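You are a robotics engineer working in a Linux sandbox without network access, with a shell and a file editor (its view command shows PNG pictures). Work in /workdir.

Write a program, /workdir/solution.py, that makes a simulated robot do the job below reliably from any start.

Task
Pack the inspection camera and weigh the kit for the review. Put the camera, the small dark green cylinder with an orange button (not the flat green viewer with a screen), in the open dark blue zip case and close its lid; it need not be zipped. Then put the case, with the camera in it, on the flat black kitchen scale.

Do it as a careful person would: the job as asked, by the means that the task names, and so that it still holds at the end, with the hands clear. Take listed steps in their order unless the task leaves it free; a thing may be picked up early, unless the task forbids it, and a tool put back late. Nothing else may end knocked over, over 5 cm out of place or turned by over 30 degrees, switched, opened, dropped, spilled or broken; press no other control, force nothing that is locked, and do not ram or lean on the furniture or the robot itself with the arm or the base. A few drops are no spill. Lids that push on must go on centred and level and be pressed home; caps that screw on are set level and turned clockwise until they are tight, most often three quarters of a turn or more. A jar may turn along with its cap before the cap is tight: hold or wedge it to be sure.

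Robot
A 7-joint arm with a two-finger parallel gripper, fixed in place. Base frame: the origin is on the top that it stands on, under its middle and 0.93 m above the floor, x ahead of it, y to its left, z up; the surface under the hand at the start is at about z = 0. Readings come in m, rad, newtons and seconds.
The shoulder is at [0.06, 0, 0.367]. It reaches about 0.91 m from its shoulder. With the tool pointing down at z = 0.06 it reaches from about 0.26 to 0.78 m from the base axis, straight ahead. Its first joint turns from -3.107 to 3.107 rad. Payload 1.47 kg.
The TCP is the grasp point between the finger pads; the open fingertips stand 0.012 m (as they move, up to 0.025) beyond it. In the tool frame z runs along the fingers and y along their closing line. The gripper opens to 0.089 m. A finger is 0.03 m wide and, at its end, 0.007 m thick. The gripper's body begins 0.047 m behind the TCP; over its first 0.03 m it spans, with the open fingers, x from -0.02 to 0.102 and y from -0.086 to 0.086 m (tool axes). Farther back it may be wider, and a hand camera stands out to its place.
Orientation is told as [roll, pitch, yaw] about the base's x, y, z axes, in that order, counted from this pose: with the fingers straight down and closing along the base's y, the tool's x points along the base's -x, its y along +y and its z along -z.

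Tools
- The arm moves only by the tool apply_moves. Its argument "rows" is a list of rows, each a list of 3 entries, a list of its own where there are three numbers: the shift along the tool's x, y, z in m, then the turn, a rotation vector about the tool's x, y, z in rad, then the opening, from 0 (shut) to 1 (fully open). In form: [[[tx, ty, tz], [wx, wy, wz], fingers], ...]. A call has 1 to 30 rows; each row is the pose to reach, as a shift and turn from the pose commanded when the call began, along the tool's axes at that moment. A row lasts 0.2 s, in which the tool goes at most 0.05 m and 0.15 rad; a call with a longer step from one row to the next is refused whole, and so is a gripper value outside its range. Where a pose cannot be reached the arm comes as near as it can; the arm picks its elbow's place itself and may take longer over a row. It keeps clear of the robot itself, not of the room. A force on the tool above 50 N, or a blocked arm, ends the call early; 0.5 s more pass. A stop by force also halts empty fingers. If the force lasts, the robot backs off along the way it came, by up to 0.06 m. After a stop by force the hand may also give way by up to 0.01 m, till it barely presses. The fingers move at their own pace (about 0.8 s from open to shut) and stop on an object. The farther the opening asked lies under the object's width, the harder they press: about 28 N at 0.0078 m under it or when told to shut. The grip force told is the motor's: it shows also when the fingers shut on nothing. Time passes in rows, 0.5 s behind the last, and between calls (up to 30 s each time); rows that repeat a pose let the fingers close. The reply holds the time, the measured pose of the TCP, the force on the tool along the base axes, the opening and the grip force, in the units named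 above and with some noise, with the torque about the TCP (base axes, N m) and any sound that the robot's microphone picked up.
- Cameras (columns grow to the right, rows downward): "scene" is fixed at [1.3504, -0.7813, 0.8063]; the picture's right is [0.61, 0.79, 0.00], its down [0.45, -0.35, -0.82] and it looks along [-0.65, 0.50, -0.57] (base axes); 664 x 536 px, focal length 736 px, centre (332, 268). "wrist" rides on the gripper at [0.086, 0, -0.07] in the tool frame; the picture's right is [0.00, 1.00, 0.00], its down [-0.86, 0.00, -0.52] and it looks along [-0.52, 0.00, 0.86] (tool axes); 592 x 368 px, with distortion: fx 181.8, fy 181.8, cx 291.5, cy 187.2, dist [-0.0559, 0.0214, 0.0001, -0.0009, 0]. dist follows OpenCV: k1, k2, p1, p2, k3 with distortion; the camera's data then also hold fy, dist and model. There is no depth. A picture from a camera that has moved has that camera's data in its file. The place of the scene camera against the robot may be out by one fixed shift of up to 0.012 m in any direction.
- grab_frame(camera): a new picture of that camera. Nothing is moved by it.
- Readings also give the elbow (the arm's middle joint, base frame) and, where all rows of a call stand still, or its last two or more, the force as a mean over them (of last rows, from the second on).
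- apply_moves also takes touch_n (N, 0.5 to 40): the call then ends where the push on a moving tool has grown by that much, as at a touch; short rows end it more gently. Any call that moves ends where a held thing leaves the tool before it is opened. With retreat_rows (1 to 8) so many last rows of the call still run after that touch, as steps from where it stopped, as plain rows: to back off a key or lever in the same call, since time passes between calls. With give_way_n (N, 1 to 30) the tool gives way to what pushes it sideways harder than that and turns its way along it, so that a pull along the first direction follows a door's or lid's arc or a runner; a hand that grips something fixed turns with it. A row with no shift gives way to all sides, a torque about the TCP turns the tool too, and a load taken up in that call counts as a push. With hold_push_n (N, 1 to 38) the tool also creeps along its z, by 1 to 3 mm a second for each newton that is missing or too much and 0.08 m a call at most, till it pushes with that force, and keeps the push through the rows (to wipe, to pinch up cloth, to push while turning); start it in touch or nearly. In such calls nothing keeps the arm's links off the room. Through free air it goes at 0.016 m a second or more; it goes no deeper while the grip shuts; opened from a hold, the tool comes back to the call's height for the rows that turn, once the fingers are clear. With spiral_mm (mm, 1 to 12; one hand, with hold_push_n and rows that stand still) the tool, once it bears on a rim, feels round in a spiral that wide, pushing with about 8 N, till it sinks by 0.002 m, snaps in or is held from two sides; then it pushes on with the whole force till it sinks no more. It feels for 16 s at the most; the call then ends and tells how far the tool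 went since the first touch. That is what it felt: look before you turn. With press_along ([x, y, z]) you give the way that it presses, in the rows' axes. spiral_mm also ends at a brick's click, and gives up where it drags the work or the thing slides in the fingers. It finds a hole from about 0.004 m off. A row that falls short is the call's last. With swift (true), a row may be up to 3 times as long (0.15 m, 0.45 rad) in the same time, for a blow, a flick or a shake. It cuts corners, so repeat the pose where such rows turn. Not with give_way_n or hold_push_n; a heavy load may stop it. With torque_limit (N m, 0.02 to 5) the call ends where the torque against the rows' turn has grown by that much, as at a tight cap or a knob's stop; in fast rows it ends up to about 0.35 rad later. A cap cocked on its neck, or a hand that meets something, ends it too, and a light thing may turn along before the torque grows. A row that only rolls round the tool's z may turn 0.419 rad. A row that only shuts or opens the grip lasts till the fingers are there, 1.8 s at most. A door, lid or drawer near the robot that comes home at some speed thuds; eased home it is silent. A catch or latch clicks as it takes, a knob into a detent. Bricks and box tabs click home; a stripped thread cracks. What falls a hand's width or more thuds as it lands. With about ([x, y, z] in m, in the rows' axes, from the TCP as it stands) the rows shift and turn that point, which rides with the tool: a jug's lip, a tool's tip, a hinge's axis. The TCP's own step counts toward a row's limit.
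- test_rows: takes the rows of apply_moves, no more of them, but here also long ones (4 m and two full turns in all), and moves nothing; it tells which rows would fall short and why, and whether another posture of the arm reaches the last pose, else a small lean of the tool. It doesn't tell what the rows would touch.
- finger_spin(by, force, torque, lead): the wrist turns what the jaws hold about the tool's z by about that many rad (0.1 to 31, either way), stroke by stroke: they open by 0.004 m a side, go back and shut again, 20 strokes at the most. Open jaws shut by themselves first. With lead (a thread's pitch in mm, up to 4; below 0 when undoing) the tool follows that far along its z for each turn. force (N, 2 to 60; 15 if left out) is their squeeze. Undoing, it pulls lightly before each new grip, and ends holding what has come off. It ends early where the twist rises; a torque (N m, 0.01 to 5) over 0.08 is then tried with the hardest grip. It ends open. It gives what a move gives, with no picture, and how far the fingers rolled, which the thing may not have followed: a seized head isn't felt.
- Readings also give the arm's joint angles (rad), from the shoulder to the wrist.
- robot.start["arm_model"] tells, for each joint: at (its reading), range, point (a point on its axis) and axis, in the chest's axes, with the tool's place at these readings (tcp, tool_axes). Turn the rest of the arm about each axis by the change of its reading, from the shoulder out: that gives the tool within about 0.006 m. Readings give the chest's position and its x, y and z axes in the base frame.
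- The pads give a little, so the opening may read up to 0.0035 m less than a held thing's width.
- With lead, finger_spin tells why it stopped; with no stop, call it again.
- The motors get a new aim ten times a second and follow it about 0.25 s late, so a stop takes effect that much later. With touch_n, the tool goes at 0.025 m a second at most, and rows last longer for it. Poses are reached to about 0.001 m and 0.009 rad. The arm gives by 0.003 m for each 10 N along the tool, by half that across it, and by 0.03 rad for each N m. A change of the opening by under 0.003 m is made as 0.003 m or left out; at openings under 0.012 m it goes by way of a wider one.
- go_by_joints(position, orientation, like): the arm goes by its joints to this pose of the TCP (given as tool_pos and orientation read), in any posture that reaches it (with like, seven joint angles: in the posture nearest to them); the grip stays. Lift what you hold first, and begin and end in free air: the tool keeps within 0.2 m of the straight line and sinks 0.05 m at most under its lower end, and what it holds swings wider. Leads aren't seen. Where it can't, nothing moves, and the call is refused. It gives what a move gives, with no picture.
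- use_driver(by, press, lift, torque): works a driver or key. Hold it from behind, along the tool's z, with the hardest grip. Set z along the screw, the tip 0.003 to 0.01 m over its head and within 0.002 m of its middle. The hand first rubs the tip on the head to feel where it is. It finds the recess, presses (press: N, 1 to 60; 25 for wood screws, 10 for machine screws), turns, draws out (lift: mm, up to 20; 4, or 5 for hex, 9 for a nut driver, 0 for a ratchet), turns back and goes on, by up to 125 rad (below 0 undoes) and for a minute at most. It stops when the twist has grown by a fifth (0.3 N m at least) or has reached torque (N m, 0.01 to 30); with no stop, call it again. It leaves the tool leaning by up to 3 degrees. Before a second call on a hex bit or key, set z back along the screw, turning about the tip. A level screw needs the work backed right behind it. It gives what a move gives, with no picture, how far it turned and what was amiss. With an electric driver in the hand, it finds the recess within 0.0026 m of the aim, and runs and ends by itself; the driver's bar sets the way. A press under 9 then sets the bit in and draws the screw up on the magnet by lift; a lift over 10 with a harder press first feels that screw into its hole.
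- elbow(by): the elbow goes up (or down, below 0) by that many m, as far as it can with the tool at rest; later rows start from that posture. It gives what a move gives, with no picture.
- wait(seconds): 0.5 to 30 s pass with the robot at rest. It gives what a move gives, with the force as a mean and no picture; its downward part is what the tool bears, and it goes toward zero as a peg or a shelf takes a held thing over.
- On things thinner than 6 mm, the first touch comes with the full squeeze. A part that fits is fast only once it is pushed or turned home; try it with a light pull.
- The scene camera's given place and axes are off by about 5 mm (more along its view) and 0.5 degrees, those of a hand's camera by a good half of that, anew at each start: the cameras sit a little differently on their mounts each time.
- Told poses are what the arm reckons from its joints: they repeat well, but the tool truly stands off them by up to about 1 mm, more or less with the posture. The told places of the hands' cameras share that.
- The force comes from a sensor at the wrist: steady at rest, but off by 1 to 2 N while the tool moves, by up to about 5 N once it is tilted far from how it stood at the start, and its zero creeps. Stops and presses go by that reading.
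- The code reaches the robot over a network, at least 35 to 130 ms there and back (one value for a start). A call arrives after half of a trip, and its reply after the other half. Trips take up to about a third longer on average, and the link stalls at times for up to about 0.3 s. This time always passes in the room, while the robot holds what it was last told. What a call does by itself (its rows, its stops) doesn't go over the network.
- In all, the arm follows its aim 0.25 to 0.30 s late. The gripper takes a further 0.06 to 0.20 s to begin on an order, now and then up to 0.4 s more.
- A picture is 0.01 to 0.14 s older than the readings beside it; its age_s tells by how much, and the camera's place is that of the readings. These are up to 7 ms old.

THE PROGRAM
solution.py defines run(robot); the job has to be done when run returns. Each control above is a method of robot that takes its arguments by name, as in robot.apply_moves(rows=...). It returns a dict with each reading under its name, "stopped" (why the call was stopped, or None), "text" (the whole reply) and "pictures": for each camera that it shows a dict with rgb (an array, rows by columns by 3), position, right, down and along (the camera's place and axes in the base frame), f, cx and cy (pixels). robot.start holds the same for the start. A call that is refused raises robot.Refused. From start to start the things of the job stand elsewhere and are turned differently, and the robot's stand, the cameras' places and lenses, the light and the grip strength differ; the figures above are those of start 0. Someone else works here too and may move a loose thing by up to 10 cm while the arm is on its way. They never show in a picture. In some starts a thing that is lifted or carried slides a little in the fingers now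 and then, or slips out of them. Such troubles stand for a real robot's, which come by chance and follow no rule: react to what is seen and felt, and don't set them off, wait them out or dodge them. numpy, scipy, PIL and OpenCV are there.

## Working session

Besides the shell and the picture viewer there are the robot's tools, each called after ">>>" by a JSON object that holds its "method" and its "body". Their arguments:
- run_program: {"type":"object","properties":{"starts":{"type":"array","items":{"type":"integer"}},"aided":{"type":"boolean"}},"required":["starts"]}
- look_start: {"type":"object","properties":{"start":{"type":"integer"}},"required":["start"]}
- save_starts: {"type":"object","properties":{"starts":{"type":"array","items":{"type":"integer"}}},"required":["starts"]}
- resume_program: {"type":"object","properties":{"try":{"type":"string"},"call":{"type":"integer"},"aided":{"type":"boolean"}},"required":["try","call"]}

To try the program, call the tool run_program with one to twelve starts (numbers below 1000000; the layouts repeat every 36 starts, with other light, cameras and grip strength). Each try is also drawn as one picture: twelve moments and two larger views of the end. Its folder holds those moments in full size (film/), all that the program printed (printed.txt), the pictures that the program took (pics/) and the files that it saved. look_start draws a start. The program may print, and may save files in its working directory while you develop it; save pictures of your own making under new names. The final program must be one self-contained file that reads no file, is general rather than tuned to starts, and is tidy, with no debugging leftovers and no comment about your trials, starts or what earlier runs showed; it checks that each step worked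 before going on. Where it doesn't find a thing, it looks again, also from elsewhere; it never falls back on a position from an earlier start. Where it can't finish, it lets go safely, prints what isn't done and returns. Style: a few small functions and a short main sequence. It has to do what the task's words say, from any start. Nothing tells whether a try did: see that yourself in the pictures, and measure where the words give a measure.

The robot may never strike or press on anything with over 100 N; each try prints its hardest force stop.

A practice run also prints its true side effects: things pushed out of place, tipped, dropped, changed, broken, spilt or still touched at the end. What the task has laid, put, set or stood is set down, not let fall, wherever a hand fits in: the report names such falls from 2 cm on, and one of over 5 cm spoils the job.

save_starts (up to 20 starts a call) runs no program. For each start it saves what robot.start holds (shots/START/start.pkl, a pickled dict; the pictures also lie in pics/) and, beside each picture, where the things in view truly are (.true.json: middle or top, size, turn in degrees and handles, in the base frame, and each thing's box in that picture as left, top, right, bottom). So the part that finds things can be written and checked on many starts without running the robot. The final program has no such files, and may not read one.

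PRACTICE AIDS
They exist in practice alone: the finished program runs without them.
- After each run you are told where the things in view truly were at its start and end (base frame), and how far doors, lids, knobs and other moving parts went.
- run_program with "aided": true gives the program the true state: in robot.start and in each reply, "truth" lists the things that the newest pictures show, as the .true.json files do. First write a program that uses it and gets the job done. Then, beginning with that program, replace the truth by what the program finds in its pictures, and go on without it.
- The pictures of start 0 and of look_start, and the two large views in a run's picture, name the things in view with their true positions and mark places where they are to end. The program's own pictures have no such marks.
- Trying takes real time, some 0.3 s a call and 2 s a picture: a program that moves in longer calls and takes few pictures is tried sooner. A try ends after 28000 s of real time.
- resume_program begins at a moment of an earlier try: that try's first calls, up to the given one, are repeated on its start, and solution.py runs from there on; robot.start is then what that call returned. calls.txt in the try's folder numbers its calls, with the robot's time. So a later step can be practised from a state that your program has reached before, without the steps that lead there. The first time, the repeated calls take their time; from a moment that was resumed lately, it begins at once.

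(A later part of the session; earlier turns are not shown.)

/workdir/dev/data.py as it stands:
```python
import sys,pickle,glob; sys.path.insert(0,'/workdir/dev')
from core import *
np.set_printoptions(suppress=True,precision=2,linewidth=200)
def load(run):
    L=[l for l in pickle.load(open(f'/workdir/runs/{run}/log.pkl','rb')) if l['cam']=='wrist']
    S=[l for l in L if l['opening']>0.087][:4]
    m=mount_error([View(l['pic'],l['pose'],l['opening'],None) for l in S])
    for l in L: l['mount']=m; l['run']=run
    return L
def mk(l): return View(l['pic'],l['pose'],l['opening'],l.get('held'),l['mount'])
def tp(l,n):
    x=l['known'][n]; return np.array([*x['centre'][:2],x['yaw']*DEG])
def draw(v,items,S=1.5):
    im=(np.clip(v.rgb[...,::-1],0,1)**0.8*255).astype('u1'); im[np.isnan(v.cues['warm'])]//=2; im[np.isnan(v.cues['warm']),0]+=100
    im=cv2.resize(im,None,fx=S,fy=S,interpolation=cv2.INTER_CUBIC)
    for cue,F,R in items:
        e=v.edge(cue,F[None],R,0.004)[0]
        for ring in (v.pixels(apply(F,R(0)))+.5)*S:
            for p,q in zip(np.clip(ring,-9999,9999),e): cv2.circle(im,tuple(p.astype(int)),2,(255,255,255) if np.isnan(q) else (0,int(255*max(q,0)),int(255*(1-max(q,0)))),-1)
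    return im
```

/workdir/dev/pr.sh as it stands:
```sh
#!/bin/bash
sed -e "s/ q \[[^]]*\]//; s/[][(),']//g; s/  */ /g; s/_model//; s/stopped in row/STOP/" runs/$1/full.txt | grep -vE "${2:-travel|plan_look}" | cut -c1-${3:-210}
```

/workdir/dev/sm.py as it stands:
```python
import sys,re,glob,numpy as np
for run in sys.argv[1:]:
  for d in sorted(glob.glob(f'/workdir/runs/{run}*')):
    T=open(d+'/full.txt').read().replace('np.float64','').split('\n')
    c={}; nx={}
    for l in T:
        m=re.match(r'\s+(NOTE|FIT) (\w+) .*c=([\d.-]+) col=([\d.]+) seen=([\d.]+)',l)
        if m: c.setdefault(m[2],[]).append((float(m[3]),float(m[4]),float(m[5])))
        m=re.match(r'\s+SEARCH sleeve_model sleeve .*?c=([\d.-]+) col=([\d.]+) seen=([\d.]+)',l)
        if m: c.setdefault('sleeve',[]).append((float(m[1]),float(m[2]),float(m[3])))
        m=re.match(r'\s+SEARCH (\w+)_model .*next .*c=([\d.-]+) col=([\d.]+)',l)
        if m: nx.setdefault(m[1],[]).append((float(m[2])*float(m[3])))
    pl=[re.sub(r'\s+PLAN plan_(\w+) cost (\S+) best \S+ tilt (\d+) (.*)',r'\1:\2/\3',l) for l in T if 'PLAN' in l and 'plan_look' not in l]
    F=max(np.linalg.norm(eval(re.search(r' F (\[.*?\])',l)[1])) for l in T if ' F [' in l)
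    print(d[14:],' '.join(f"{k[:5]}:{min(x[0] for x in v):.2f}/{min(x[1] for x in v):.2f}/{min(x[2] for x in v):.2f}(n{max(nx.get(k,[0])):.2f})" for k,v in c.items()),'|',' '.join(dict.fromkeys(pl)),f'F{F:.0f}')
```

>>> {"method": "run_program", "body": {"starts": [78,79,80,81,82,83,84,85], "aided": true}}

```text
start 78: the program ran to its end; ended at 190 s after 106 calls; force stops 0; side effects: none; picture: runs/010_start78/film.png
truly, at the start (base frame, m): inspection camera middle [0.36, 0.093, 0.013], turned -37.0 degrees; zip case middle [0.669, -0.029, 0.01], turned -140.0 degrees; zip case lid middle [0.725, 0.018, 0.052], turned to 115.0 degrees (shut 0.0, open 178.0); kitchen scale middle [0.648, -0.344, 0.009], turned 129.0 degrees; cradle plug middle [0.438, -0.184, 0.011], turned 135.0 degrees; power bank middle [0.491, -0.237, 0.011], turned 135.0 degrees; cradle lead middle [0.448, -0.111, 0.003]; charging cradle middle [0.544, -0.141, 0.014], turned -45.0 degrees; viewer still button middle [0.279, -0.026, 0.019], slid to -0.0 (shut 0.0, open 0.002); viewer power button middle [0.3, -0.006, 0.019], slid to -0.0 (shut 0.0, open 0.002); case zip middle [0.596, -0.019, 0.018], slid to 0.0 (shut 0.104, open 0.0); kitchen scale tare button middle [0.671, -0.263, 0.019], slid to -0.0 (shut 0.0, open 0.002); white charging lead middle [0.531, -0.417, 0.002]; quick start card middle [0.481, -0.438, 0.0], turned -45.0 degrees; camera viewer middle [0.255, 0.021, 0.009], turned -50.0 degrees; camera light button middle [0.36, 0.093, 0.026], slid to -0.0 (shut 0.0, open 0.002)
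truly, at the end (base frame, m): zip case middle [0.649, -0.345, 0.028], turned -141.0 degrees; zip case lid middle [0.649, -0.345, 0.051], turned to -0.0 degrees (shut 0.0, open 178.0); kitchen scale middle [0.648, -0.344, 0.009], turned 129.0 degrees; case zip middle [0.576, -0.333, 0.036], slid to 0.0 (shut 0.104, open 0.0); kitchen scale tare button middle [0.671, -0.263, 0.019], slid to -0.0 (shut 0.0, open 0.002); power bank middle [0.491, -0.237, 0.011], turned 135.0 degrees; camera box dust flap middle [0.81, -0.305, 0.092], turned to 88.8 degrees (shut 0.0, open 140.0); charging cradle middle [0.544, -0.141, 0.014], turned -45.0 degrees; camera box inner flap middle [0.79, -0.292, 0.047], turned to 93.0 degrees (shut 0.0, open 150.0); cradle plug middle [0.438, -0.184, 0.011], turned 135.0 degrees; white charging lead middle [0.531, -0.417, 0.002]; camera box end flap middle [0.807, -0.33, 0.048], turned to 90.0 degrees (shut 0.0, open 160.0); user guide leaflet middle [0.767, -0.168, 0.001], its own corners [[0.681, -0.178, 0.0], [0.691, -0.188, 0.001], [0.795, -0.094, 0.001], [0.785, -0.084, 0.0]], 57% lying open; cradle lead middle [0.448, -0.111, 0.003]; quick start card middle [0.481, -0.438, 0.0], turned -45.0 degrees; small white plug middle [0.481, -0.451, 0.004], turned -139.0 degrees
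truly, parts that move: zip case lid turns from 0 (shut) to 178 (open) degrees: 115 at the start, -0 to 115.1 on the way, -0 at the end; viewer still button slides from 0 (shut) to 2 (open) mm: -0 at the start, -0 to -0 on the way, -0 at the end; viewer power button slides from 0 (shut) to 2 (open) mm: -0 at the start, -0 to -0 on the way, -0 at the end; case zip slides from 104 (shut) to 0 (open) mm: 0 at the start, 0 to 0 on the way, 0 at the end; kitchen scale tare button slides from 0 (shut) to 2 (open) mm: -0 at the start, -0 to -0 on the way, -0 at the end; camera light button slides from 0 (shut) to 2 (open) mm: -0 at the start, -0 to -0 on the way, -0 at the end; camera power button slides from 0 (shut) to 2 (open) mm: -0 at the start, -0 to -0 on the way, -0 at the end; stick tip section slides from 0 (shut) to 218 (open) mm: 0 at the start, 0 to 0 on the way, 0 at the end
Trouble: the scale is no longer where it was.
The camera is in the shut case, and the case is on the scale.

start 79: the program ran to its end; ended at 138 s after 78 calls; force stops 0; side effects: none; picture: runs/010_start79/film.png
truly, at the start (base frame, m): inspection camera middle [0.395, 0.058, 0.013], turned -37.0 degrees; zip case middle [0.77, -0.068, 0.01], turned -40.0 degrees; zip case lid middle [0.713, -0.021, 0.052], turned to 115.0 degrees (shut 0.0, open 178.0); kitchen scale middle [0.691, -0.418, 0.009], turned -24.0 degrees; camera light button middle [0.395, 0.058, 0.026], slid to -0.0 (shut 0.0, open 0.002); camera power button middle [0.382, 0.068, 0.026], slid to -0.0 (shut 0.0, open 0.002); viewer power button middle [0.335, -0.041, 0.019], slid to -0.0 (shut 0.0, open 0.002); viewer still button middle [0.315, -0.061, 0.019], slid to -0.0 (shut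 0.0, open 0.002); cradle lead middle [0.483, -0.146, 0.003]; wrist cord middle [0.625, 0.017, 0.002]; camera viewer middle [0.29, -0.014, 0.009], turned -50.0 degrees; lid pocket cord middle [0.687, -0.059, 0.054]; lid pocket cord middle [0.695, -0.049, 0.054]; lid pocket cord middle [0.704, -0.039, 0.054]; lid pocket cord middle [0.714, -0.027, 0.054]; telescopic stick middle [0.588, 0.181, 0.01], turned 147.0 degrees
truly, at the end (base frame, m): zip case middle [0.691, -0.415, 0.028], turned -100.0 degrees; zip case lid middle [0.691, -0.415, 0.051], turned to 0.0 degrees (shut 0.0, open 178.0); kitchen scale middle [0.691, -0.418, 0.009], turned -24.0 degrees; power bank middle [0.527, -0.272, 0.011], turned 135.0 degrees; charging cradle middle [0.58, -0.177, 0.014], turned -45.0 degrees; case zip middle [0.628, -0.453, 0.036], slid to 0.0 (shut 0.104, open 0.0); cradle plug middle [0.474, -0.219, 0.011], turned 135.0 degrees; camera box dust flap middle [0.845, -0.34, 0.092], turned to 88.8 degrees (shut 0.0, open 140.0); white charging lead middle [0.565, -0.451, 0.002]; camera box inner flap middle [0.826, -0.327, 0.047], turned to 93.0 degrees (shut 0.0, open 150.0); cradle lead middle [0.483, -0.146, 0.003]; camera box end flap middle [0.843, -0.365, 0.048], turned to 90.0 degrees (shut 0.0, open 160.0); user guide leaflet middle [0.802, -0.203, 0.001], its own corners [[0.716, -0.213, 0.0], [0.726, -0.223, 0.0], [0.83, -0.129, 0.001], [0.82, -0.119, 0.0]], 57% lying open; quick start card middle [0.516, -0.474, 0.0], turned -45.0 degrees; kitchen scale tare button middle [0.707, -0.5, 0.019], slid to -0.0 (shut 0.0, open 0.002); small white plug middle [0.517, -0.486, 0.004], turned -119.0 degrees
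truly, parts that move: zip case lid turns from 0 (shut) to 178 (open) degrees: 115 at the start, -0 to 115 on the way, 0 at the end; camera light button slides from 0 (shut) to 2 (open) mm: -0 at the start, -0 to -0 on the way, -0 at the end; camera power button slides from 0 (shut) to 2 (open) mm: -0 at the start, -0 to -0 on the way, -0 at the end; viewer power button slides from 0 (shut) to 2 (open) mm: -0 at the start, -0 to -0 on the way, -0 at the end; viewer still button slides from 0 (shut) to 2 (open) mm: -0 at the start, -0 to -0 on the way, -0 at the end; stick tip section slides from 0 (shut) to 218 (open) mm: 0 at the start, 0 to 0 on the way, 0 at the end; stick first section slides from 0 (shut) to 218 (open) mm: 0 at the start, 0 to 0 on the way, 0 at the end; stick second section slides from 0 (shut) to 218 (open) mm: 0 at the start, 0 to 0 on the way, 0 at the end
The camera is in the shut case, and the case is on the scale.

start 80: the program ran to its end; ended at 138 s after 78 calls; force stops 0; side effects: none; picture: runs/010_start80/film.png
truly, at the start (base frame, m): inspection camera middle [0.36, 0.093, 0.013], turned -37.0 degrees; zip case middle [0.734, -0.033, 0.01], turned -40.0 degrees; zip case lid middle [0.678, 0.014, 0.052], turned to 115.0 degrees (shut 0.0, open 178.0); kitchen scale middle [0.675, -0.382, 0.009], turned 153.0 degrees; camera light button middle [0.36, 0.093, 0.026], slid to -0.0 (shut 0.0, open 0.002); camera power button middle [0.346, 0.104, 0.026], slid to -0.0 (shut 0.0, open 0.002); wrist cord middle [0.59, 0.052, 0.002]; telescopic stick middle [0.553, 0.216, 0.01], turned 147.0 degrees; lid pocket cord middle [0.652, -0.024, 0.054]; viewer power button middle [0.3, -0.006, 0.019], slid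 to -0.0 (shut 0.0, open 0.002); lid pocket cord middle [0.66, -0.014, 0.054]; lid pocket cord middle [0.668, -0.004, 0.054]; lid pocket cord middle [0.678, 0.008, 0.054]; stick tip section middle [0.53, 0.251, 0.01], slid to 0.0 (shut 0.0, open 0.218); viewer still button middle [0.279, -0.026, 0.019], slid to -0.0 (shut 0.0, open 0.002); cradle lead middle [0.448, -0.11, 0.003]
truly, at the end (base frame, m): zip case middle [0.676, -0.384, 0.028], turned -103.0 degrees; zip case lid middle [0.676, -0.383, 0.053], turned to 2.1 degrees (shut 0.0, open 178.0); kitchen scale middle [0.675, -0.382, 0.009], turned 153.0 degrees; kitchen scale tare button middle [0.663, -0.298, 0.019], slid to -0.0 (shut 0.0, open 0.002); power bank middle [0.492, -0.237, 0.011], turned 135.0 degrees; charging cradle middle [0.544, -0.141, 0.014], turned -45.0 degrees; case zip middle [0.612, -0.419, 0.036], slid to 0.0 (shut 0.104, open 0.0); camera box dust flap middle [0.81, -0.304, 0.092], turned to 88.8 degrees (shut 0.0, open 140.0); camera box inner flap middle [0.79, -0.291, 0.047], turned to 93.0 degrees (shut 0.0, open 150.0); cradle plug middle [0.438, -0.183, 0.011], turned 135.0 degrees; white charging lead middle [0.529, -0.416, 0.002]; camera box end flap middle [0.807, -0.329, 0.048], turned to 90.0 degrees (shut 0.0, open 160.0); user guide leaflet middle [0.767, -0.167, 0.001], its own corners [[0.681, -0.177, 0.0], [0.691, -0.188, 0.001], [0.795, -0.094, 0.001], [0.785, -0.083, 0.0]], 57% lying open; cradle lead middle [0.448, -0.11, 0.003]; quick start card middle [0.481, -0.438, 0.0], turned -45.0 degrees; small white plug middle [0.481, -0.451, 0.004], turned -119.0 degrees
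truly, parts that move: zip case lid turns from 0 (shut) to 178 (open) degrees: 115 at the start, -0 to 115.4 on the way, 2.1 at the end; camera light button slides from 0 (shut) to 2 (open) mm: -0 at the start, -0 to -0 on the way, -0 at the end; camera power button slides from 0 (shut) to 2 (open) mm: -0 at the start, -0 to -0 on the way, -0 at the end; viewer power button slides from 0 (shut) to 2 (open) mm: -0 at the start, -0 to -0 on the way, -0 at the end; stick tip section slides from 0 (shut) to 218 (open) mm: 0 at the start, 0 to 0 on the way, 0 at the end; viewer still button slides from 0 (shut) to 2 (open) mm: -0 at the start, -0 to -0 on the way, -0 at the end; stick first section slides from 0 (shut) to 218 (open) mm: 0 at the start, 0 to 0 on the way, 0 at the end; stick second section slides from 0 (shut) to 218 (open) mm: 0 at the start, 0 to 0 on the way, 0 at the end
The camera is in the shut case, and the case is on the scale.

start 81: the program ran to its end; ended at 338 s after 154 calls; force stops 0; side effects: none; picture: runs/010_start81/film.png
truly, at the start (base frame, m): inspection camera middle [0.395, 0.058, 0.013], turned -37.0 degrees; zip case middle [0.77, -0.068, 0.01], turned -40.0 degrees; zip case lid middle [0.713, -0.021, 0.052], turned to 115.0 degrees (shut 0.0, open 178.0); kitchen scale middle [0.714, -0.438, 0.009], turned -136.0 degrees; cradle plug middle [0.474, -0.219, 0.011], turned 135.0 degrees; power bank middle [0.527, -0.272, 0.011], turned 135.0 degrees; quick start card middle [0.516, -0.474, 0.0], turned -45.0 degrees; small white plug middle [0.517, -0.486, 0.004], turned -119.0 degrees; big white plug middle [0.53, -0.495, 0.004], turned -131.0 degrees; white charging lead middle [0.565,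 -0.451, 0.002]; cradle lead middle [0.483, -0.146, 0.003]; kitchen scale tare button middle [0.632, -0.422, 0.019], slid to -0.0 (shut 0.0, open 0.002); charging cradle middle [0.58, -0.177, 0.014], turned -45.0 degrees; viewer still button middle [0.315, -0.061, 0.019], slid to -0.0 (shut 0.0, open 0.002); viewer power button middle [0.335, -0.041, 0.019], slid to -0.0 (shut 0.0, open 0.002); camera viewer middle [0.29, -0.014, 0.009], turned -50.0 degrees
truly, at the end (base frame, m): zip case middle [0.77, -0.068, 0.01], turned -40.0 degrees; zip case lid middle [0.77, -0.068, 0.033], turned to 0.0 degrees (shut 0.0, open 178.0); kitchen scale middle [0.714, -0.438, 0.009], turned -136.0 degrees; microphone middle [0.902, 0.108, 0.324], turned to 0.0 degrees (shut 0.0, open 25.0); telescopic stick middle [0.588, 0.181, 0.01], turned 147.0 degrees; wrist cord middle [0.625, 0.017, 0.002]; microphone lead middle [0.962, -0.049, 0.281]; case zip middle [0.772, -0.141, 0.018], slid to 0.0 (shut 0.104, open 0.0); warranty card middle [0.89, -0.037, 0.0], turned -28.0 degrees; charging cradle middle [0.58, -0.177, 0.014], turned -45.0 degrees; specification leaflet middle [0.893, -0.095, 0.001], its own corners [[0.807, -0.101, 0.0], [0.816, -0.112, 0.001], [0.924, -0.023, 0.001], [0.915, -0.012, 0.001]], 57% lying open; cradle lead middle [0.483, -0.146, 0.003]; user guide leaflet middle [0.802, -0.203, 0.001], its own corners [[0.716, -0.213, 0.0], [0.726, -0.223, 0.001], [0.83, -0.129, 0.001], [0.82, -0.119, 0.0]], 57% lying open; viewer power button middle [0.335, -0.041, 0.019], slid to -0.0 (shut 0.0, open 0.002); cradle plug middle [0.474, -0.219, 0.011], turned 135.0 degrees
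truly, parts that move: zip case lid turns from 0 (shut) to 178 (open) degrees: 115 at the start, -0 to 115 on the way, 0 at the end; kitchen scale tare button slides from 0 (shut) to 2 (open) mm: -0 at the start, -0 to -0 on the way, -0 at the end; viewer still button slides from 0 (shut) to 2 (open) mm: -0 at the start, -0 to -0 on the way, -0 at the end; viewer power button slides from 0 (shut) to 2 (open) mm: -0 at the start, -0 to -0 on the way, -0 at the end; camera light button slides from 0 (shut) to 2 (open) mm: -0 at the start, -0 to -0 on the way, -0 at the end; camera power button slides from 0 (shut) to 2 (open) mm: -0 at the start, -0 to -0 on the way, -0 at the end; stick first section slides from 0 (shut) to 218 (open) mm: 0 at the start, 0 to 0 on the way, 0 at the end; stick second section slides from 0 (shut) to 218 (open) mm: 0 at the start, 0 to 0 on the way, 0 at the end
Trouble: the place is out of reach.
Trouble: the place is out of reach.
Trouble: the place is out of reach.
Trouble: the place is out of reach.
Trouble: the place is out of reach.
Trouble: the place is out of reach.
Trouble: the place is out of reach.
Not done: the case is not on the scale

start 82: the program ran to its end; ended at 400 s after 167 calls; force stops 0; side effects: scale was pushed out of place; cradle was pushed out of place; white lead was pushed out of place; picture: runs/010_start82/film.png
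truly, at the start (base frame, m): inspection camera middle [0.395, 0.058, 0.013], turned -37.0 degrees; zip case middle [0.705, -0.064, 0.01], turned -137.0 degrees; zip case lid middle [0.758, -0.014, 0.052], turned to 115.5 degrees (shut 0.0, open 178.0); kitchen scale middle [0.662, -0.441, 0.009], turned -134.0 degrees; stick first section middle [0.583, 0.188, 0.01], slid to 0.0 (shut 0.0, open 0.218); telescopic stick middle [0.589, 0.181, 0.01], turned 147.0 degrees; stick tip section middle [0.565, 0.215, 0.01], slid to 0.0 (shut 0.0, open 0.218); camera light button middle [0.395, 0.058, 0.026], slid to -0.0 (shut 0.0, open 0.002); camera power button middle [0.382, 0.068, 0.026], slid to -0.0 (shut 0.0, open 0.002); wrist cord middle [0.625, 0.017, 0.002]; lid pocket cord middle [0.724, 0.017, 0.054]; lid pocket cord middle [0.733, 0.007, 0.054]; case zip middle [0.632, -0.057, 0.018], slid to 0.0 (shut 0.104, open 0.0); lid pocket cord middle [0.742, -0.002, 0.054]; lid pocket cord middle [0.753, -0.014, 0.054]; viewer power button middle [0.335, -0.041, 0.019], slid to -0.0 (shut 0.0, open 0.002)
truly, at the end (base frame, m): zip case middle [0.691, -0.058, 0.01], turned -148.0 degrees; zip case lid middle [0.691, -0.058, 0.033], turned to -0.0 degrees (shut 0.0, open 178.0); kitchen scale middle [0.666, -0.565, 0.009], turned -123.0 degrees; charging cradle middle [0.534, -0.224, 0.014], turned -66.0 degrees; cradle lead middle [0.45, -0.172, 0.003]; case zip middle [0.622, -0.038, 0.018], slid to 0.0013 (shut 0.104, open 0.0); cradle plug middle [0.432, -0.233, 0.011], turned 146.0 degrees; power bank middle [0.493, -0.278, 0.011], turned 139.0 degrees; wrist cord middle [0.625, 0.017, 0.002]; viewer still button middle [0.315, -0.062, 0.019], slid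 to -0.0 (shut 0.0, open 0.002); camera viewer middle [0.29, -0.014, 0.009], turned -50.0 degrees; user guide leaflet middle [0.802, -0.203, 0.001], its own corners [[0.716, -0.213, 0.0], [0.726, -0.224, 0.001], [0.83, -0.13, 0.001], [0.82, -0.119, 0.0]], 57% lying open; camera box inner flap middle [0.826, -0.327, 0.047], turned to 93.0 degrees (shut 0.0, open 150.0); camera box dust flap middle [0.845, -0.34, 0.092], turned to 88.8 degrees (shut 0.0, open 140.0); telescopic stick middle [0.589, 0.181, 0.01], turned 147.0 degrees; quick start card middle [0.515, -0.476, 0.0], turned -47.0 degrees
truly, parts that move: zip case lid turns from 0 (shut) to 178 (open) degrees: 115.5 at the start, -0 to 115.5 on the way, -0 at the end; stick first section slides from 0 (shut) to 218 (open) mm: 0 at the start, 0 to 0 on the way, 0 at the end; stick tip section slides from 0 (shut) to 218 (open) mm: 0 at the start, 0 to 0 on the way, 0 at the end; camera light button slides from 0 (shut) to 2 (open) mm: -0 at the start, -0 to -0 on the way, -0 at the end; camera power button slides from 0 (shut) to 2 (open) mm: -0 at the start, -0 to -0 on the way, -0 at the end; case zip slides from 104 (shut) to 0 (open) mm: 0 at the start, 0 to 1.3 on the way, 1.3 at the end; viewer power button slides from 0 (shut) to 2 (open) mm: -0 at the start, -0 to -0 on the way, -0 at the end; viewer still button slides from 0 (shut) to 2 (open) mm: -0 at the start, -0 to -0 on the way, -0 at the end
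Trouble: the scale is not under the case.
Trouble: the place is out of reach.
Trouble: the place is out of reach.
Trouble: the place is out of reach.
Trouble: the place is out of reach.
Trouble: the place is out of reach.
Trouble: the place is out of reach.
Not done: the case is not on the scale

start 83: the program ran to its end; ended at 194 s after 108 calls; force stops 0; side effects: none; picture: runs/010_start83/film.png
truly, at the start (base frame, m): inspection camera middle [0.395, 0.058, 0.013], turned -37.0 degrees; zip case middle [0.77, -0.068, 0.01], turned -40.0 degrees; zip case lid middle [0.713, -0.021, 0.052], turned to 115.0 degrees (shut 0.0, open 178.0); kitchen scale middle [0.709, -0.387, 0.009], turned -176.0 degrees; cradle plug middle [0.474, -0.219, 0.011], turned 135.0 degrees; power bank middle [0.527, -0.272, 0.011], turned 135.0 degrees; cradle lead middle [0.483, -0.146, 0.003]; charging cradle middle [0.58, -0.177, 0.014], turned -45.0 degrees; kitchen scale tare button middle [0.656, -0.321, 0.019], slid to -0.0 (shut 0.0, open 0.002); white charging lead middle [0.565, -0.451, 0.002]; quick start card middle [0.516, -0.474, 0.0], turned -45.0 degrees; small white plug middle [0.517, -0.486, 0.004], turned -119.0 degrees; viewer still button middle [0.315, -0.061, 0.019], slid to -0.0 (shut 0.0, open 0.002); big white plug middle [0.53, -0.495, 0.004], turned -131.0 degrees; viewer power button middle [0.335, -0.041, 0.019], slid to -0.0 (shut 0.0, open 0.002); lid pocket cord middle [0.687, -0.059, 0.054]
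truly, at the end (base frame, m): zip case middle [0.712, -0.384, 0.028], turned -71.0 degrees; zip case lid middle [0.712, -0.384, 0.051], turned to 0.0 degrees (shut 0.0, open 178.0); kitchen scale middle [0.709, -0.387, 0.009], turned -176.0 degrees; kitchen scale tare button middle [0.656, -0.321, 0.019], slid to -0.0 (shut 0.0, open 0.002); charging cradle middle [0.58, -0.177, 0.014], turned -45.0 degrees; power bank middle [0.527, -0.272, 0.011], turned 135.0 degrees; camera box dust flap middle [0.845, -0.34, 0.092], turned to 88.8 degrees (shut 0.0, open 140.0); camera box inner flap middle [0.826, -0.327, 0.047], turned to 93.0 degrees (shut 0.0, open 150.0); case zip middle [0.675, -0.448, 0.036], slid to 0.0 (shut 0.104, open 0.0); cradle plug middle [0.474, -0.219, 0.011], turned 135.0 degrees; user guide leaflet middle [0.802, -0.203, 0.001], its own corners [[0.716, -0.213, 0.0], [0.726, -0.223, 0.001], [0.83, -0.129, 0.001], [0.82, -0.119, 0.0]], 57% lying open; cradle lead middle [0.483, -0.146, 0.003]; camera box end flap middle [0.843, -0.365, 0.048], turned to 90.0 degrees (shut 0.0, open 160.0); white charging lead middle [0.565, -0.451, 0.002]; quick start card middle [0.516, -0.474, 0.0], turned -45.0 degrees; camera box middle [0.913, -0.275, 0.047], turned -136.0 degrees
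truly, parts that move: zip case lid turns from 0 (shut) to 178 (open) degrees: 115 at the start, -0 to 115.4 on the way, 0 at the end; kitchen scale tare button slides from 0 (shut) to 2 (open) mm: -0 at the start, -0 to -0 on the way, -0 at the end; viewer still button slides from 0 (shut) to 2 (open) mm: -0 at the start, -0 to -0 on the way, -0 at the end; viewer power button slides from 0 (shut) to 2 (open) mm: -0 at the start, -0 to -0 on the way, -0 at the end; camera light button slides from 0 (shut) to 2 (open) mm: -0 at the start, -0 to -0 on the way, -0 at the end; camera power button slides from 0 (shut) to 2 (open) mm: -0 at the start, -0 to -0 on the way, -0 at the end; stick first section slides from 0 (shut) to 218 (open) mm: 0 at the start, 0 to 0 on the way, 0 at the end; stick second section slides from 0 (shut) to 218 (open) mm: 0 at the start, 0 to 0 on the way, 0 at the end
Trouble: the fingers did not get hold of the thing.
The camera is in the shut case, and the case is on the scale.

start 84: the program ran to its end; ended at 139 s after 78 calls; force stops 0; side effects: none; picture: runs/010_start84/film.png
truly, at the start (base frame, m): inspection camera middle [0.395, 0.058, 0.013], turned -37.0 degrees; zip case middle [0.77, -0.068, 0.01], turned -40.0 degrees; zip case lid middle [0.713, -0.021, 0.052], turned to 115.0 degrees (shut 0.0, open 178.0); kitchen scale middle [0.688, -0.385, 0.009], turned -112.0 degrees; cradle plug middle [0.474, -0.219, 0.011], turned 135.0 degrees; viewer still button middle [0.315, -0.062, 0.019], slid to -0.0 (shut 0.0, open 0.002); viewer power button middle [0.335, -0.041, 0.019], slid to -0.0 (shut 0.0, open 0.002); cradle lead middle [0.483, -0.146, 0.003]; power bank middle [0.527, -0.272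, 0.011], turned 135.0 degrees; camera viewer middle [0.29, -0.014, 0.009], turned -50.0 degrees; charging cradle middle [0.58, -0.177, 0.014], turned -45.0 degrees; quick start card middle [0.516, -0.474, 0.0], turned -45.0 degrees; kitchen scale tare button middle [0.606, -0.404, 0.019], slid to -0.0 (shut 0.0, open 0.002); small white plug middle [0.516, -0.486, 0.004], turned -106.0 degrees; white charging lead middle [0.564, -0.452, 0.004]
truly, at the end (base frame, m): zip case middle [0.689, -0.387, 0.028], turned 173.0 degrees; zip case lid middle [0.689, -0.387, 0.051], turned to 0.0 degrees (shut 0.0, open 178.0); kitchen scale middle [0.688, -0.385, 0.009], turned -112.0 degrees; kitchen scale tare button middle [0.606, -0.404, 0.019], slid to -0.0 (shut 0.0, open 0.002); case zip middle [0.647, -0.326, 0.036], slid to 0.0 (shut 0.104, open 0.0); white charging lead middle [0.564, -0.452, 0.004]; quick start card middle [0.516, -0.474, 0.0], turned -45.0 degrees; power bank middle [0.527, -0.272, 0.011], turned 135.0 degrees; small white plug middle [0.516, -0.486, 0.004], turned -106.0 degrees; big white plug middle [0.529, -0.495, 0.004], turned -121.0 degrees; cradle plug middle [0.474, -0.219, 0.011], turned 135.0 degrees; charging cradle middle [0.58, -0.177, 0.014], turned -45.0 degrees; cradle lead middle [0.483, -0.146, 0.003]; camera box dust flap middle [0.845, -0.34, 0.092], turned to 88.8 degrees (shut 0.0, open 140.0); camera box inner flap middle [0.826, -0.327, 0.047], turned to 93.0 degrees (shut 0.0, open 150.0); camera box end flap middle [0.843, -0.365, 0.048], turned to 90.0 degrees (shut 0.0, open 160.0)
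truly, parts that move: zip case lid turns from 0 (shut) to 178 (open) degrees: 115 at the start, -0 to 115 on the way, 0 at the end; viewer still button slides from 0 (shut) to 2 (open) mm: -0 at the start, -0 to -0 on the way, -0 at the end; viewer power button slides from 0 (shut) to 2 (open) mm: -0 at the start, -0 to -0 on the way, -0 at the end; kitchen scale tare button slides from 0 (shut) to 2 (open) mm: -0 at the start, -0 to -0 on the way, -0 at the end; stick tip section slides from 0 (shut) to 218 (open) mm: 0 at the start, 0 to 0 on the way, 0 at the end; camera light button slides from 0 (shut) to 2 (open) mm: -0 at the start, -0 to -0 on the way, -0 at the end; camera power button slides from 0 (shut) to 2 (open) mm: -0 at the start, -0 to -0 on the way, -0 at the end; stick first section slides from 0 (shut) to 218 (open) mm: 0 at the start, 0 to 0 on the way, 0 at the end
The camera is in the shut case, and the case is on the scale.

start 85: the program ran to its end; ended at 126 s after 78 calls; force stops 0; side effects: none; picture: runs/010_start85/film.png
truly, at the start (base frame, m): inspection camera middle [0.395, 0.058, 0.013], turned -37.0 degrees; zip case middle [0.678, -0.107, 0.01], turned -137.0 degrees; zip case lid middle [0.731, -0.057, 0.052], turned to 114.8 degrees (shut 0.0, open 178.0); kitchen scale middle [0.654, -0.396, 0.009], turned -30.0 degrees; camera light button middle [0.395, 0.058, 0.026], slid to -0.0 (shut 0.0, open 0.002); camera power button middle [0.382, 0.068, 0.026], slid to -0.0 (shut 0.0, open 0.002); stick tip section middle [0.565, 0.215, 0.01], slid to 0.0 (shut 0.0, open 0.218); telescopic stick middle [0.588, 0.181, 0.01], turned 147.0 degrees; viewer power button middle [0.335, -0.041,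 0.019], slid to -0.0 (shut 0.0, open 0.002); hook tip middle [0.262, 0.17, 0.03], turned -76.0 degrees; camera viewer middle [0.29, -0.014, 0.009], turned -50.0 degrees; viewer still button middle [0.315, -0.061, 0.019], slid to -0.0 (shut 0.0, open 0.002); wrist cord middle [0.625, 0.017, 0.002]; lid pocket cord middle [0.696, -0.026, 0.054]; magnet tip middle [0.219, 0.191, 0.027], turned -72.0 degrees; lid pocket cord middle [0.705, -0.036, 0.054]
truly, at the end (base frame, m): zip case middle [0.646, -0.388, 0.028], turned -119.0 degrees; zip case lid middle [0.646, -0.388, 0.051], turned to 0.0 degrees (shut 0.0, open 178.0); kitchen scale middle [0.654, -0.396, 0.009], turned -30.0 degrees; power bank middle [0.527, -0.272, 0.011], turned 135.0 degrees; charging cradle middle [0.58, -0.177, 0.014], turned -45.0 degrees; case zip middle [0.574, -0.404, 0.036], slid to 0.0 (shut 0.104, open 0.0); cradle plug middle [0.474, -0.219, 0.011], turned 135.0 degrees; cradle lead middle [0.483, -0.146, 0.003]; white charging lead middle [0.569, -0.463, 0.015]; kitchen scale tare button middle [0.661, -0.48, 0.019], slid to -0.0 (shut 0.0, open 0.002); camera box inner flap middle [0.826, -0.327, 0.047], turned to 93.0 degrees (shut 0.0, open 150.0); quick start card middle [0.516, -0.474, 0.0], turned -45.0 degrees; camera box dust flap middle [0.845, -0.34, 0.092], turned to 88.8 degrees (shut 0.0, open 140.0); small white plug middle [0.517, -0.486, 0.004], turned -21.0 degrees; user guide leaflet middle [0.802, -0.203, 0.001], its own corners [[0.716, -0.213, 0.0], [0.726, -0.223, 0.001], [0.83, -0.129, 0.001], [0.82, -0.119, 0.0]], 57% lying open; big white plug middle [0.53, -0.495, 0.004], turned -9.0 degrees
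truly, parts that move: zip case lid turns from 0 (shut) to 178 (open) degrees: 114.8 at the start, -0 to 114.8 on the way, 0 at the end; camera light button slides from 0 (shut) to 2 (open) mm: -0 at the start, -0 to -0 on the way, -0 at the end; camera power button slides from 0 (shut) to 2 (open) mm: -0 at the start, -0 to -0 on the way, -0 at the end; stick tip section slides from 0 (shut) to 218 (open) mm: 0 at the start, 0 to 0 on the way, 0 at the end; viewer power button slides from 0 (shut) to 2 (open) mm: -0 at the start, -0 to -0 on the way, -0 at the end; viewer still button slides from 0 (shut) to 2 (open) mm: -0 at the start, -0 to -0 on the way, -0 at the end; case zip slides from 104 (shut) to 0 (open) mm: 0 at the start, 0 to 0 on the way, 0 at the end; stick first section slides from 0 (shut) to 218 (open) mm: 0 at the start, 0 to 0 on the way, 0 at the end
The camera is in the shut case, and the case is on the scale.
```

```bash
cd /workdir; python3 dev/sm.py 010; bash dev/pr.sh 010_start82 "plan_look|SEARCH|look_at/(jaws|travel)" | sed -n '/close_lid\/move/,/^Trouble/p' | cut -c1-200; echo; bash dev/pr.sh 010_start83 | grep -B8 -A8 "^Trouble" | cut -c1-150
```

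```text
010_start78 scale:0.47/0.23/0.04(n0.40) open_:0.89/0.85/0.36(n0.61) camer:0.81/1.00/1.00(n0.51) sleev:0.75/1.00/1.00(n0.00) shut_:0.84/0.93/1.00(n0.63) | drop:0.00/0 pick:-0.00/0 push:1.15/0 carry:0.02/0 carry:0.01/0 F2
010_start79 scale:0.84/0.82/1.98(n0.23) open_:0.66/0.71/0.43(n0.39) camer:0.86/1.00/1.00(n0.45) sleev:0.80/1.00/1.00(n0.00) shut_:0.81/0.95/1.00(n0.53) | drop:9.68/10 pick:-0.05/10 drop:8.68/10 push:4.44/30 carry:6.80/20 F2
010_start80 scale:0.83/0.80/1.00(n0.31) open_:0.74/0.47/0.47(n0.36) camer:0.85/1.00/1.00(n0.43) sleev:0.78/1.00/1.00(n0.00) shut_:0.87/0.95/0.98(n0.54) | drop:3.20/20 pick:-0.08/20 drop:1.20/20 push:1.10/15 carry:3.55/30 F2
010_start81 scale:0.82/0.84/1.42(n0.39) open_:0.69/0.76/0.38(n0.36) camer:0.87/0.89/1.00(n0.51) sleev:0.77/1.00/1.00(n0.00) shut_:0.95/0.96/1.79(n0.40) | drop:9.68/10 pick:-0.05/10 drop:8.68/10 push:4.27/30 F1
010_start82 scale:0.88/0.77/1.19(n0.29) open_:0.90/0.86/0.36(n0.54) camer:0.80/0.88/1.00(n0.60) sleev:0.73/1.00/1.00(n0.00) shut_:0.92/0.95/1.00(n0.23) | drop:0.00/0 pick:-0.00/0 push:2.86/15 carry:3.63/20 F4
010_start83 scale:0.84/0.76/2.00(n0.25) open_:0.67/0.77/0.39(n0.39) camer:0.74/0.81/0.98(n0.39) sleev:0.77/1.00/1.00(n0.00) shut_:0.80/0.95/1.00(n0.52) | drop:9.68/10 pick:-0.05/10 pick:-0.03/10 drop:8.68/10 push:4.44/30 carry:6.56/20 F2
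010_start84 scale:0.82/0.73/2.00(n0.00) open_:0.68/0.73/0.38(n0.39) camer:0.87/1.00/1.00(n0.57) sleev:0.75/1.00/1.00(n0.00) shut_:0.86/0.95/1.00(n0.49) | drop:9.68/10 pick:-0.05/10 drop:8.68/10 push:4.65/30 carry:7.58/20 F1
010_start85 scale:0.77/0.72/0.31(n0.38) open_:0.85/0.73/0.34(n0.55) camer:0.81/0.54/1.00(n0.55) sleev:0.72/1.00/1.00(n0.00) shut_:0.87/0.95/1.00(n0.58) | drop:0.00/0 pick:-0.00/0 push:1.50/0 carry:0.39/0 F2
78.2 _run_code/close_lid/move 0.6731 -0.0869 0.0795 -0.01 -0.26 -0.82 F 0.5 -0.1 -0.1 open 0.0888 
79.6 _run_code/close_lid/move 0.665 -0.0943 0.0647 0. -0.26 -0.82 F 0.0 0.0 0.1 open 0.0888 
82.7 _run_code/close_lid/move 0.6634 -0.0966 0.054 0.01 -0.26 -0.82 F -0.1 -0.4 2.1 open 0.0888 STOP 12: TOUCH; the commanded pose now lies on the rows lin 
83.7 _run_code/close_lid/move 0.6624 -0.0964 0.1027 0. -0.26 -0.82 F -0.5 0.8 -0.8 open 0.0888 
 PIC 9 check_case/look_at camera 0.689 -0.064 0.016 50.0 p case 0.7 -0.068 0.01 -137.0 se lid 0.7 -0.068 0.033 -0.0 scale 0.662 -0.441 0.009 -134.0
 PIC 10 check_case/look_at camera 0.689 -0.064 0.016 50.0 p case 0.7 -0.068 0.01 -137.0 se lid 0.7 -0.068 0.033 -0.0 scale 0.662 -0.441 0.009 -134.0
 NOTE shut_case 0.6983 -0.0678 222.6 z0.0 c=0.92 col=0.95 seen=1.00
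 NOTE scale 0.6611 -0.4401 225.7 z0.0 c=0.88 col=0.87 seen=1.23
 PLAN plan_carry cost 3.63 best 0.63 tilt 20 -0.01 0.014 60
106.2 weigh/grip_case/approach/travel/move 0.5459 -0.2924 0.1991 0. 0.53 2.1 F 0.3 0.4 -0.4 open 0.0888 
107.7 weigh/grip_case/approach/travel 0.619 -0.044 0.2003 0. 0.35 2.32 F 0.2 -0.4 0.2 open 0.0888 
109.5 weigh/grip_case/approach/travel/move 0.6806 -0.049 0.0806 -0. 0.35 2.31 F 0.4 0.3 -0.1 open 0.0888 
 PIC 11 weigh/grip_case/approach camera 0.689 -0.064 0.016 50.0 p case 0.7 -0.068 0.01 -137.0 se lid 0.7 -0.068 0.033 -0.0 scale 0.662 -0.441 0.009 -134.0
 FIT shut_case 0.6993 -0.0681 223.3 z0.0 c=0.92 col=0.95 seen=1.00
 NOTE shut_case 0.6993 -0.0681 223.3 z0.0 c=0.92 col=0.95 seen=1.00
110.6 weigh/grip_case/move 0.6849 -0.0525 0.067 -0. 0.35 2.32 F 0.2 0.3 -0.1 open 0.0888 
113.6 weigh/grip_case/move 0.6952 -0.065 0.0236 0.01 0.35 2.33 F 0.3 0.0 0.0 open 0.0888 
115.4 weigh/grip_case/take/jaws 0.6956 -0.0644 0.0244 0. 0.35 2.33 F -0.2 0.2 0.6 open 0.0831 
117.8 _run_code/weigh/move 0.6954 -0.0637 0.0736 -0. 0.35 2.32 F 1.0 0.2 0.3 open 0.0837 
122.6 _run_code/weigh/move 0.6732 -0.4445 0.0749 -0. 0.35 -2.87 F -0.7 3.2 2.5 open 0.0891 
 PIC 12 weigh camera 0.658 -0.451 0.026 -88.0 p case 0.666 -0.434 0.028 -88.0 se lid 0.667 -0.447 0.066 22.5 scale 0.664 -0.563 0.011 -123.0
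123.8 weigh/lower/move 0.6722 -0.4464 0.074 -0. 0.35 -2.87 F -0.3 -1.0 -1.5 open 0.0891 STOP 3: TOUCH; the commanded pose now lies on the rows line 
Trouble: the scale is not under the case.

 NOTE camera 0.3922 0.0596 142.8 z0.0 c=0.90 col=1.00 seen=1.00
43.0 pack/pick_camera/move 0.3999 0.0536 0.065 0. 0.17 -0.65 F 0.2 0.0 -0.8 open 0.0479 
 PIC 5 pack/pick_camera camera 0.365 0.12 0.013 49.0 p case 0.77 -0.068 0.01 -40.0 se lid 0.713 -0.021 0.052 115.0 scale 0.709 -0.387 0.009 -176.0
 FIT camera 0.394 0.0703 139.9 z0.0 c=0.74 col=0.81 seen=0.98
 NOTE camera 0.394 0.0703 139.9 z0.0 c=0.74 col=0.81 seen=0.98
45.2 pack/pick_camera/move 0.3934 0.0577 0.0308 0. 0.17 -0.65 F 0.5 0.2 0.2 open 0.0479 
46.6 pack/pick_camera/take/jaws 0.3935 0.0576 0.0307 0. 0.17 -0.65 F 0.5 0.3 0.2 open 0.0 
47.8 pack/pick_camera/take/jaws 0.3935 0.0576 0.0307 0. 0.17 -0.65 F 0.5 0.2 0.0 open 0.0201 
Trouble: the fingers did not get hold of the thing.
48.8 recover/back_off/let_go/jaws 0.3934 0.0576 0.0307 0. 0.17 -0.65 F 0.4 0.3 0.1 open 0.0338 
50.5 recover/back_off/let_go/move 0.399 0.0537 0.0704 0. 0.18 -0.65 F 0.2 0.0 -0.1 open 0.0338 
51.3 recover/back_off/let_go/move 0.403 0.05 0.1001 0. 0.17 -0.65 F -0.5 0.4 -0.5 open 0.0338 
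52.7 survey/look_at/jaws 0.4043 0.0506 0.0998 0. 0.17 -0.65 F 0.1 0.6 -0.3 open 0.0889 
 PIC 6 survey/look_at camera 0.355 0.14 0.013 -90.0 p case 0.77 -0.068 0.01 -40.0 se lid 0.713 -0.021 0.052 115.0 scale 0.709 -0.387 0.009 -176.0
 PIC 7 survey/look_at camera 0.355 0.14 0.013 -90.0 p case 0.77 -0.068 0.01 -40.0 se lid 0.713 -0.021 0.052 115.0 scale 0.709 -0.387 0.009 -176.0
 PIC 8 survey/look_at camera 0.355 0.14 0.013 -90.0 p case 0.77 -0.068 0.01 -40.0 se lid 0.713 -0.021 0.052 115.0 scale 0.709 -0.387 0.009 -176.0
 PIC 9 survey/look_at camera 0.355 0.14 0.013 -90.0 p case 0.77 -0.068 0.01 -40.0 se lid 0.713 -0.021 0.052 115.0 scale 0.709 -0.387 0.009 -176.0
```

View /workdir/runs/010_start82/film.png

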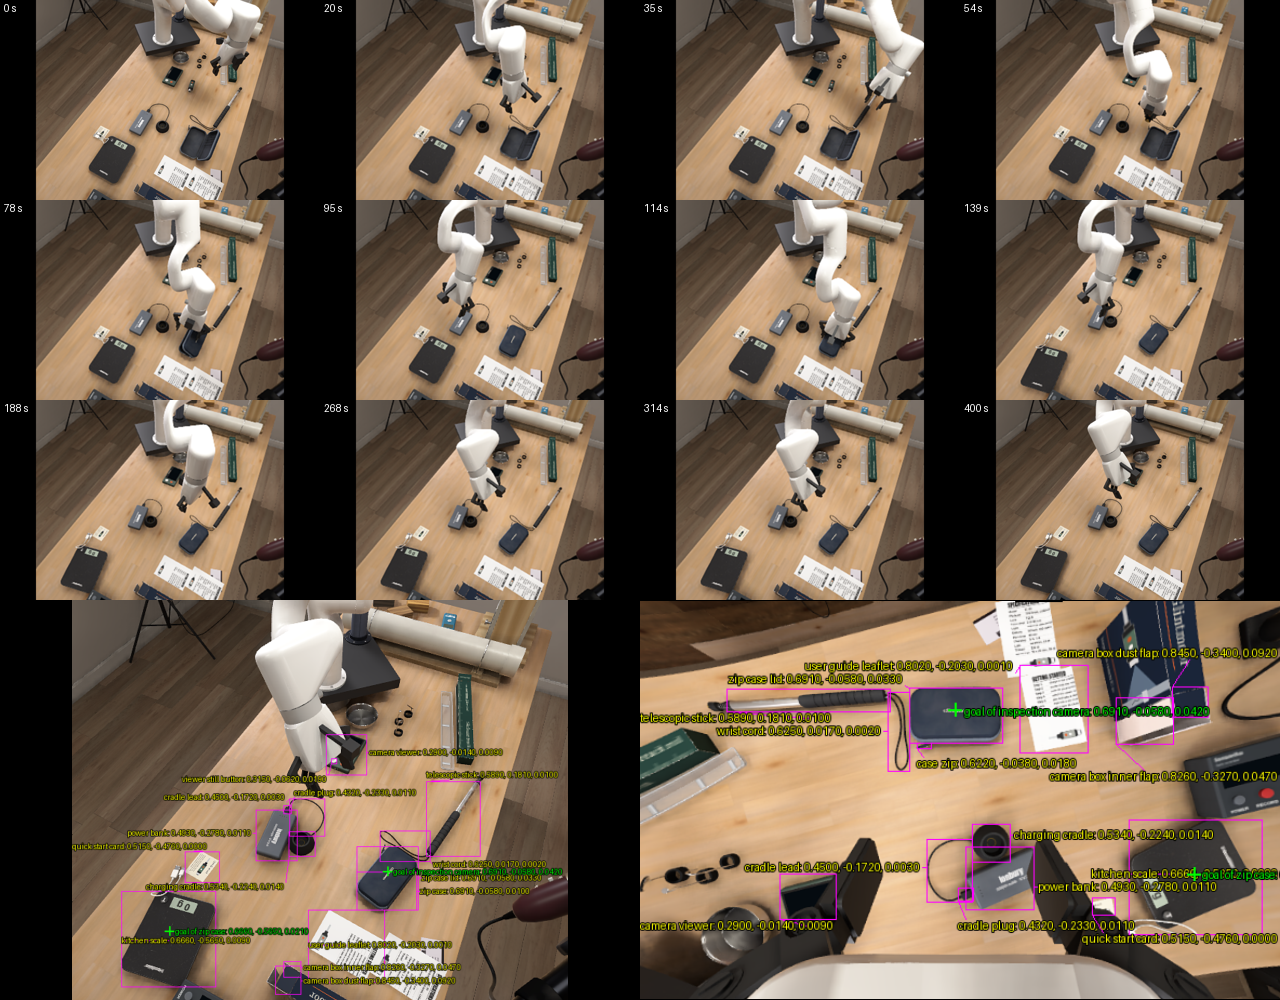

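```bash
cd /workdir; ls runs/010_start82/pics | head -40 | tr '\n' ' '; grep -n "" runs/010_start82/calls.txt | sed -n 55,75p | cut -c1-150; cd dev; cat > t10.py <<'E'
from data import *
L=load('010_start82'); M=load('010_start78'); N=load('010_start80')
k=[i for i,l in enumerate(M) if l['tag'].endswith('weigh')][0]; j=[i for i,l in enumerate(N) if l['tag'].endswith('weigh')][0]
ims=[l['pic']['rgb'][...,::-1] for l in (L[11],L[12],M[k],N[j])]
cv2.imwrite('a.png',cv2.resize(np.vstack([np.hstack(ims[:2]),np.hstack(ims[2:])]),None,fx=1.3,fy=1.3))
for X_ in (N,):
  for l in X_[8:]: print(l['tag'],l['opening'],[ (x['name'],x['centre'],x.get('now')) for x in l['truth'] if x['name'] in ('zip case','zip case lid','inspection camera')])
E
python3 t10.py
```

```text
000_scene.json 000_scene.png 000_wrist.json 000_wrist.png 006_wrist.json 006_wrist.png 011_wrist.json 011_wrist.png 016_wrist.json 016_wrist.png 021_wrist.json 021_wrist.png 027_wrist.json 027_wrist.png 030_wrist.json 030_wrist.png 039_wrist.json 039_wrist.png 046_wrist.json 046_wrist.png 051_wrist.json 051_wrist.png 064_wrist.json 064_wrist.png 069_wrist.json 069_wrist.png 074_wrist.json 074_wrist.png 082_wrist.json 082_wrist.png 095_wrist.json 095_wrist.png 099_wrist.json 099_wrist.png 104_wrist.json 104_wrist.png 113_wrist.json 113_wrist.png 118_wrist.json 118_wrist.png 55:55 95.9 s grab_frame
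56:56 106.2 s apply_moves
57:57 107.7 s go_by_joints
58:58 109.5 s apply_moves
59:59 109.6 s grab_frame
60:60 110.6 s apply_moves
61:61 113.6 s apply_moves
62:62 115.4 s apply_moves
63:63 117.8 s apply_moves
64:64 122.6 s apply_moves
65:65 122.7 s grab_frame
66:66 123.8 s apply_moves
67:67 128.3 s apply_moves
68:68 130.6 s apply_moves
69:69 132.0 s apply_moves
70:70 133.6 s apply_moves
71:71 134.4 s apply_moves
72:72 135.3 s apply_moves
73:73 136.9 s apply_moves
74:74 139.1 s go_by_joints
75:75 141.1 s apply_moves
close_lid/approach 0.04 [('inspection camera', [0.73, -0.049, 0.016], None), ('zip case', [0.735, -0.034, 0.01], None), ('zip case lid', [0.679, 0.013, 0.052], 115.4)]
check_case/look_at 0.089 [('inspection camera', [0.732, -0.05, 0.016], None), ('zip case', [0.737, -0.035, 0.01], None), ('zip case lid', [0.737, -0.035, 0.033], -0.0)]
check_case/look_at 0.089 [('inspection camera', [0.732, -0.05, 0.016], None), ('zip case', [0.737, -0.035, 0.01], None), ('zip case lid', [0.737, -0.035, 0.033], -0.0)]
weigh/grip_case/approach 0.089 [('inspection camera', [0.732, -0.05, 0.016], None), ('zip case', [0.737, -0.035, 0.01], None), ('zip case lid', [0.737, -0.035, 0.033], -0.0)]
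weigh 0.0829 [('inspection camera', [0.66, -0.383, 0.065], None), ('zip case', [0.675, -0.381, 0.059], None), ('zip case lid', [0.675, -0.381, 0.083], -0.0)]
check_case/look_at 0.089 [('inspection camera', [0.66, -0.385, 0.034], None), ('zip case', [0.676, -0.384, 0.028], None), ('zip case lid', [0.676, -0.383, 0.053], 2.1)]
check_case/look_at 0.089 [('inspection camera', [0.66, -0.385, 0.034], None), ('zip case', [0.676, -0.384, 0.028], None), ('zip case lid', [0.676, -0.383, 0.053], 2.1)]
```

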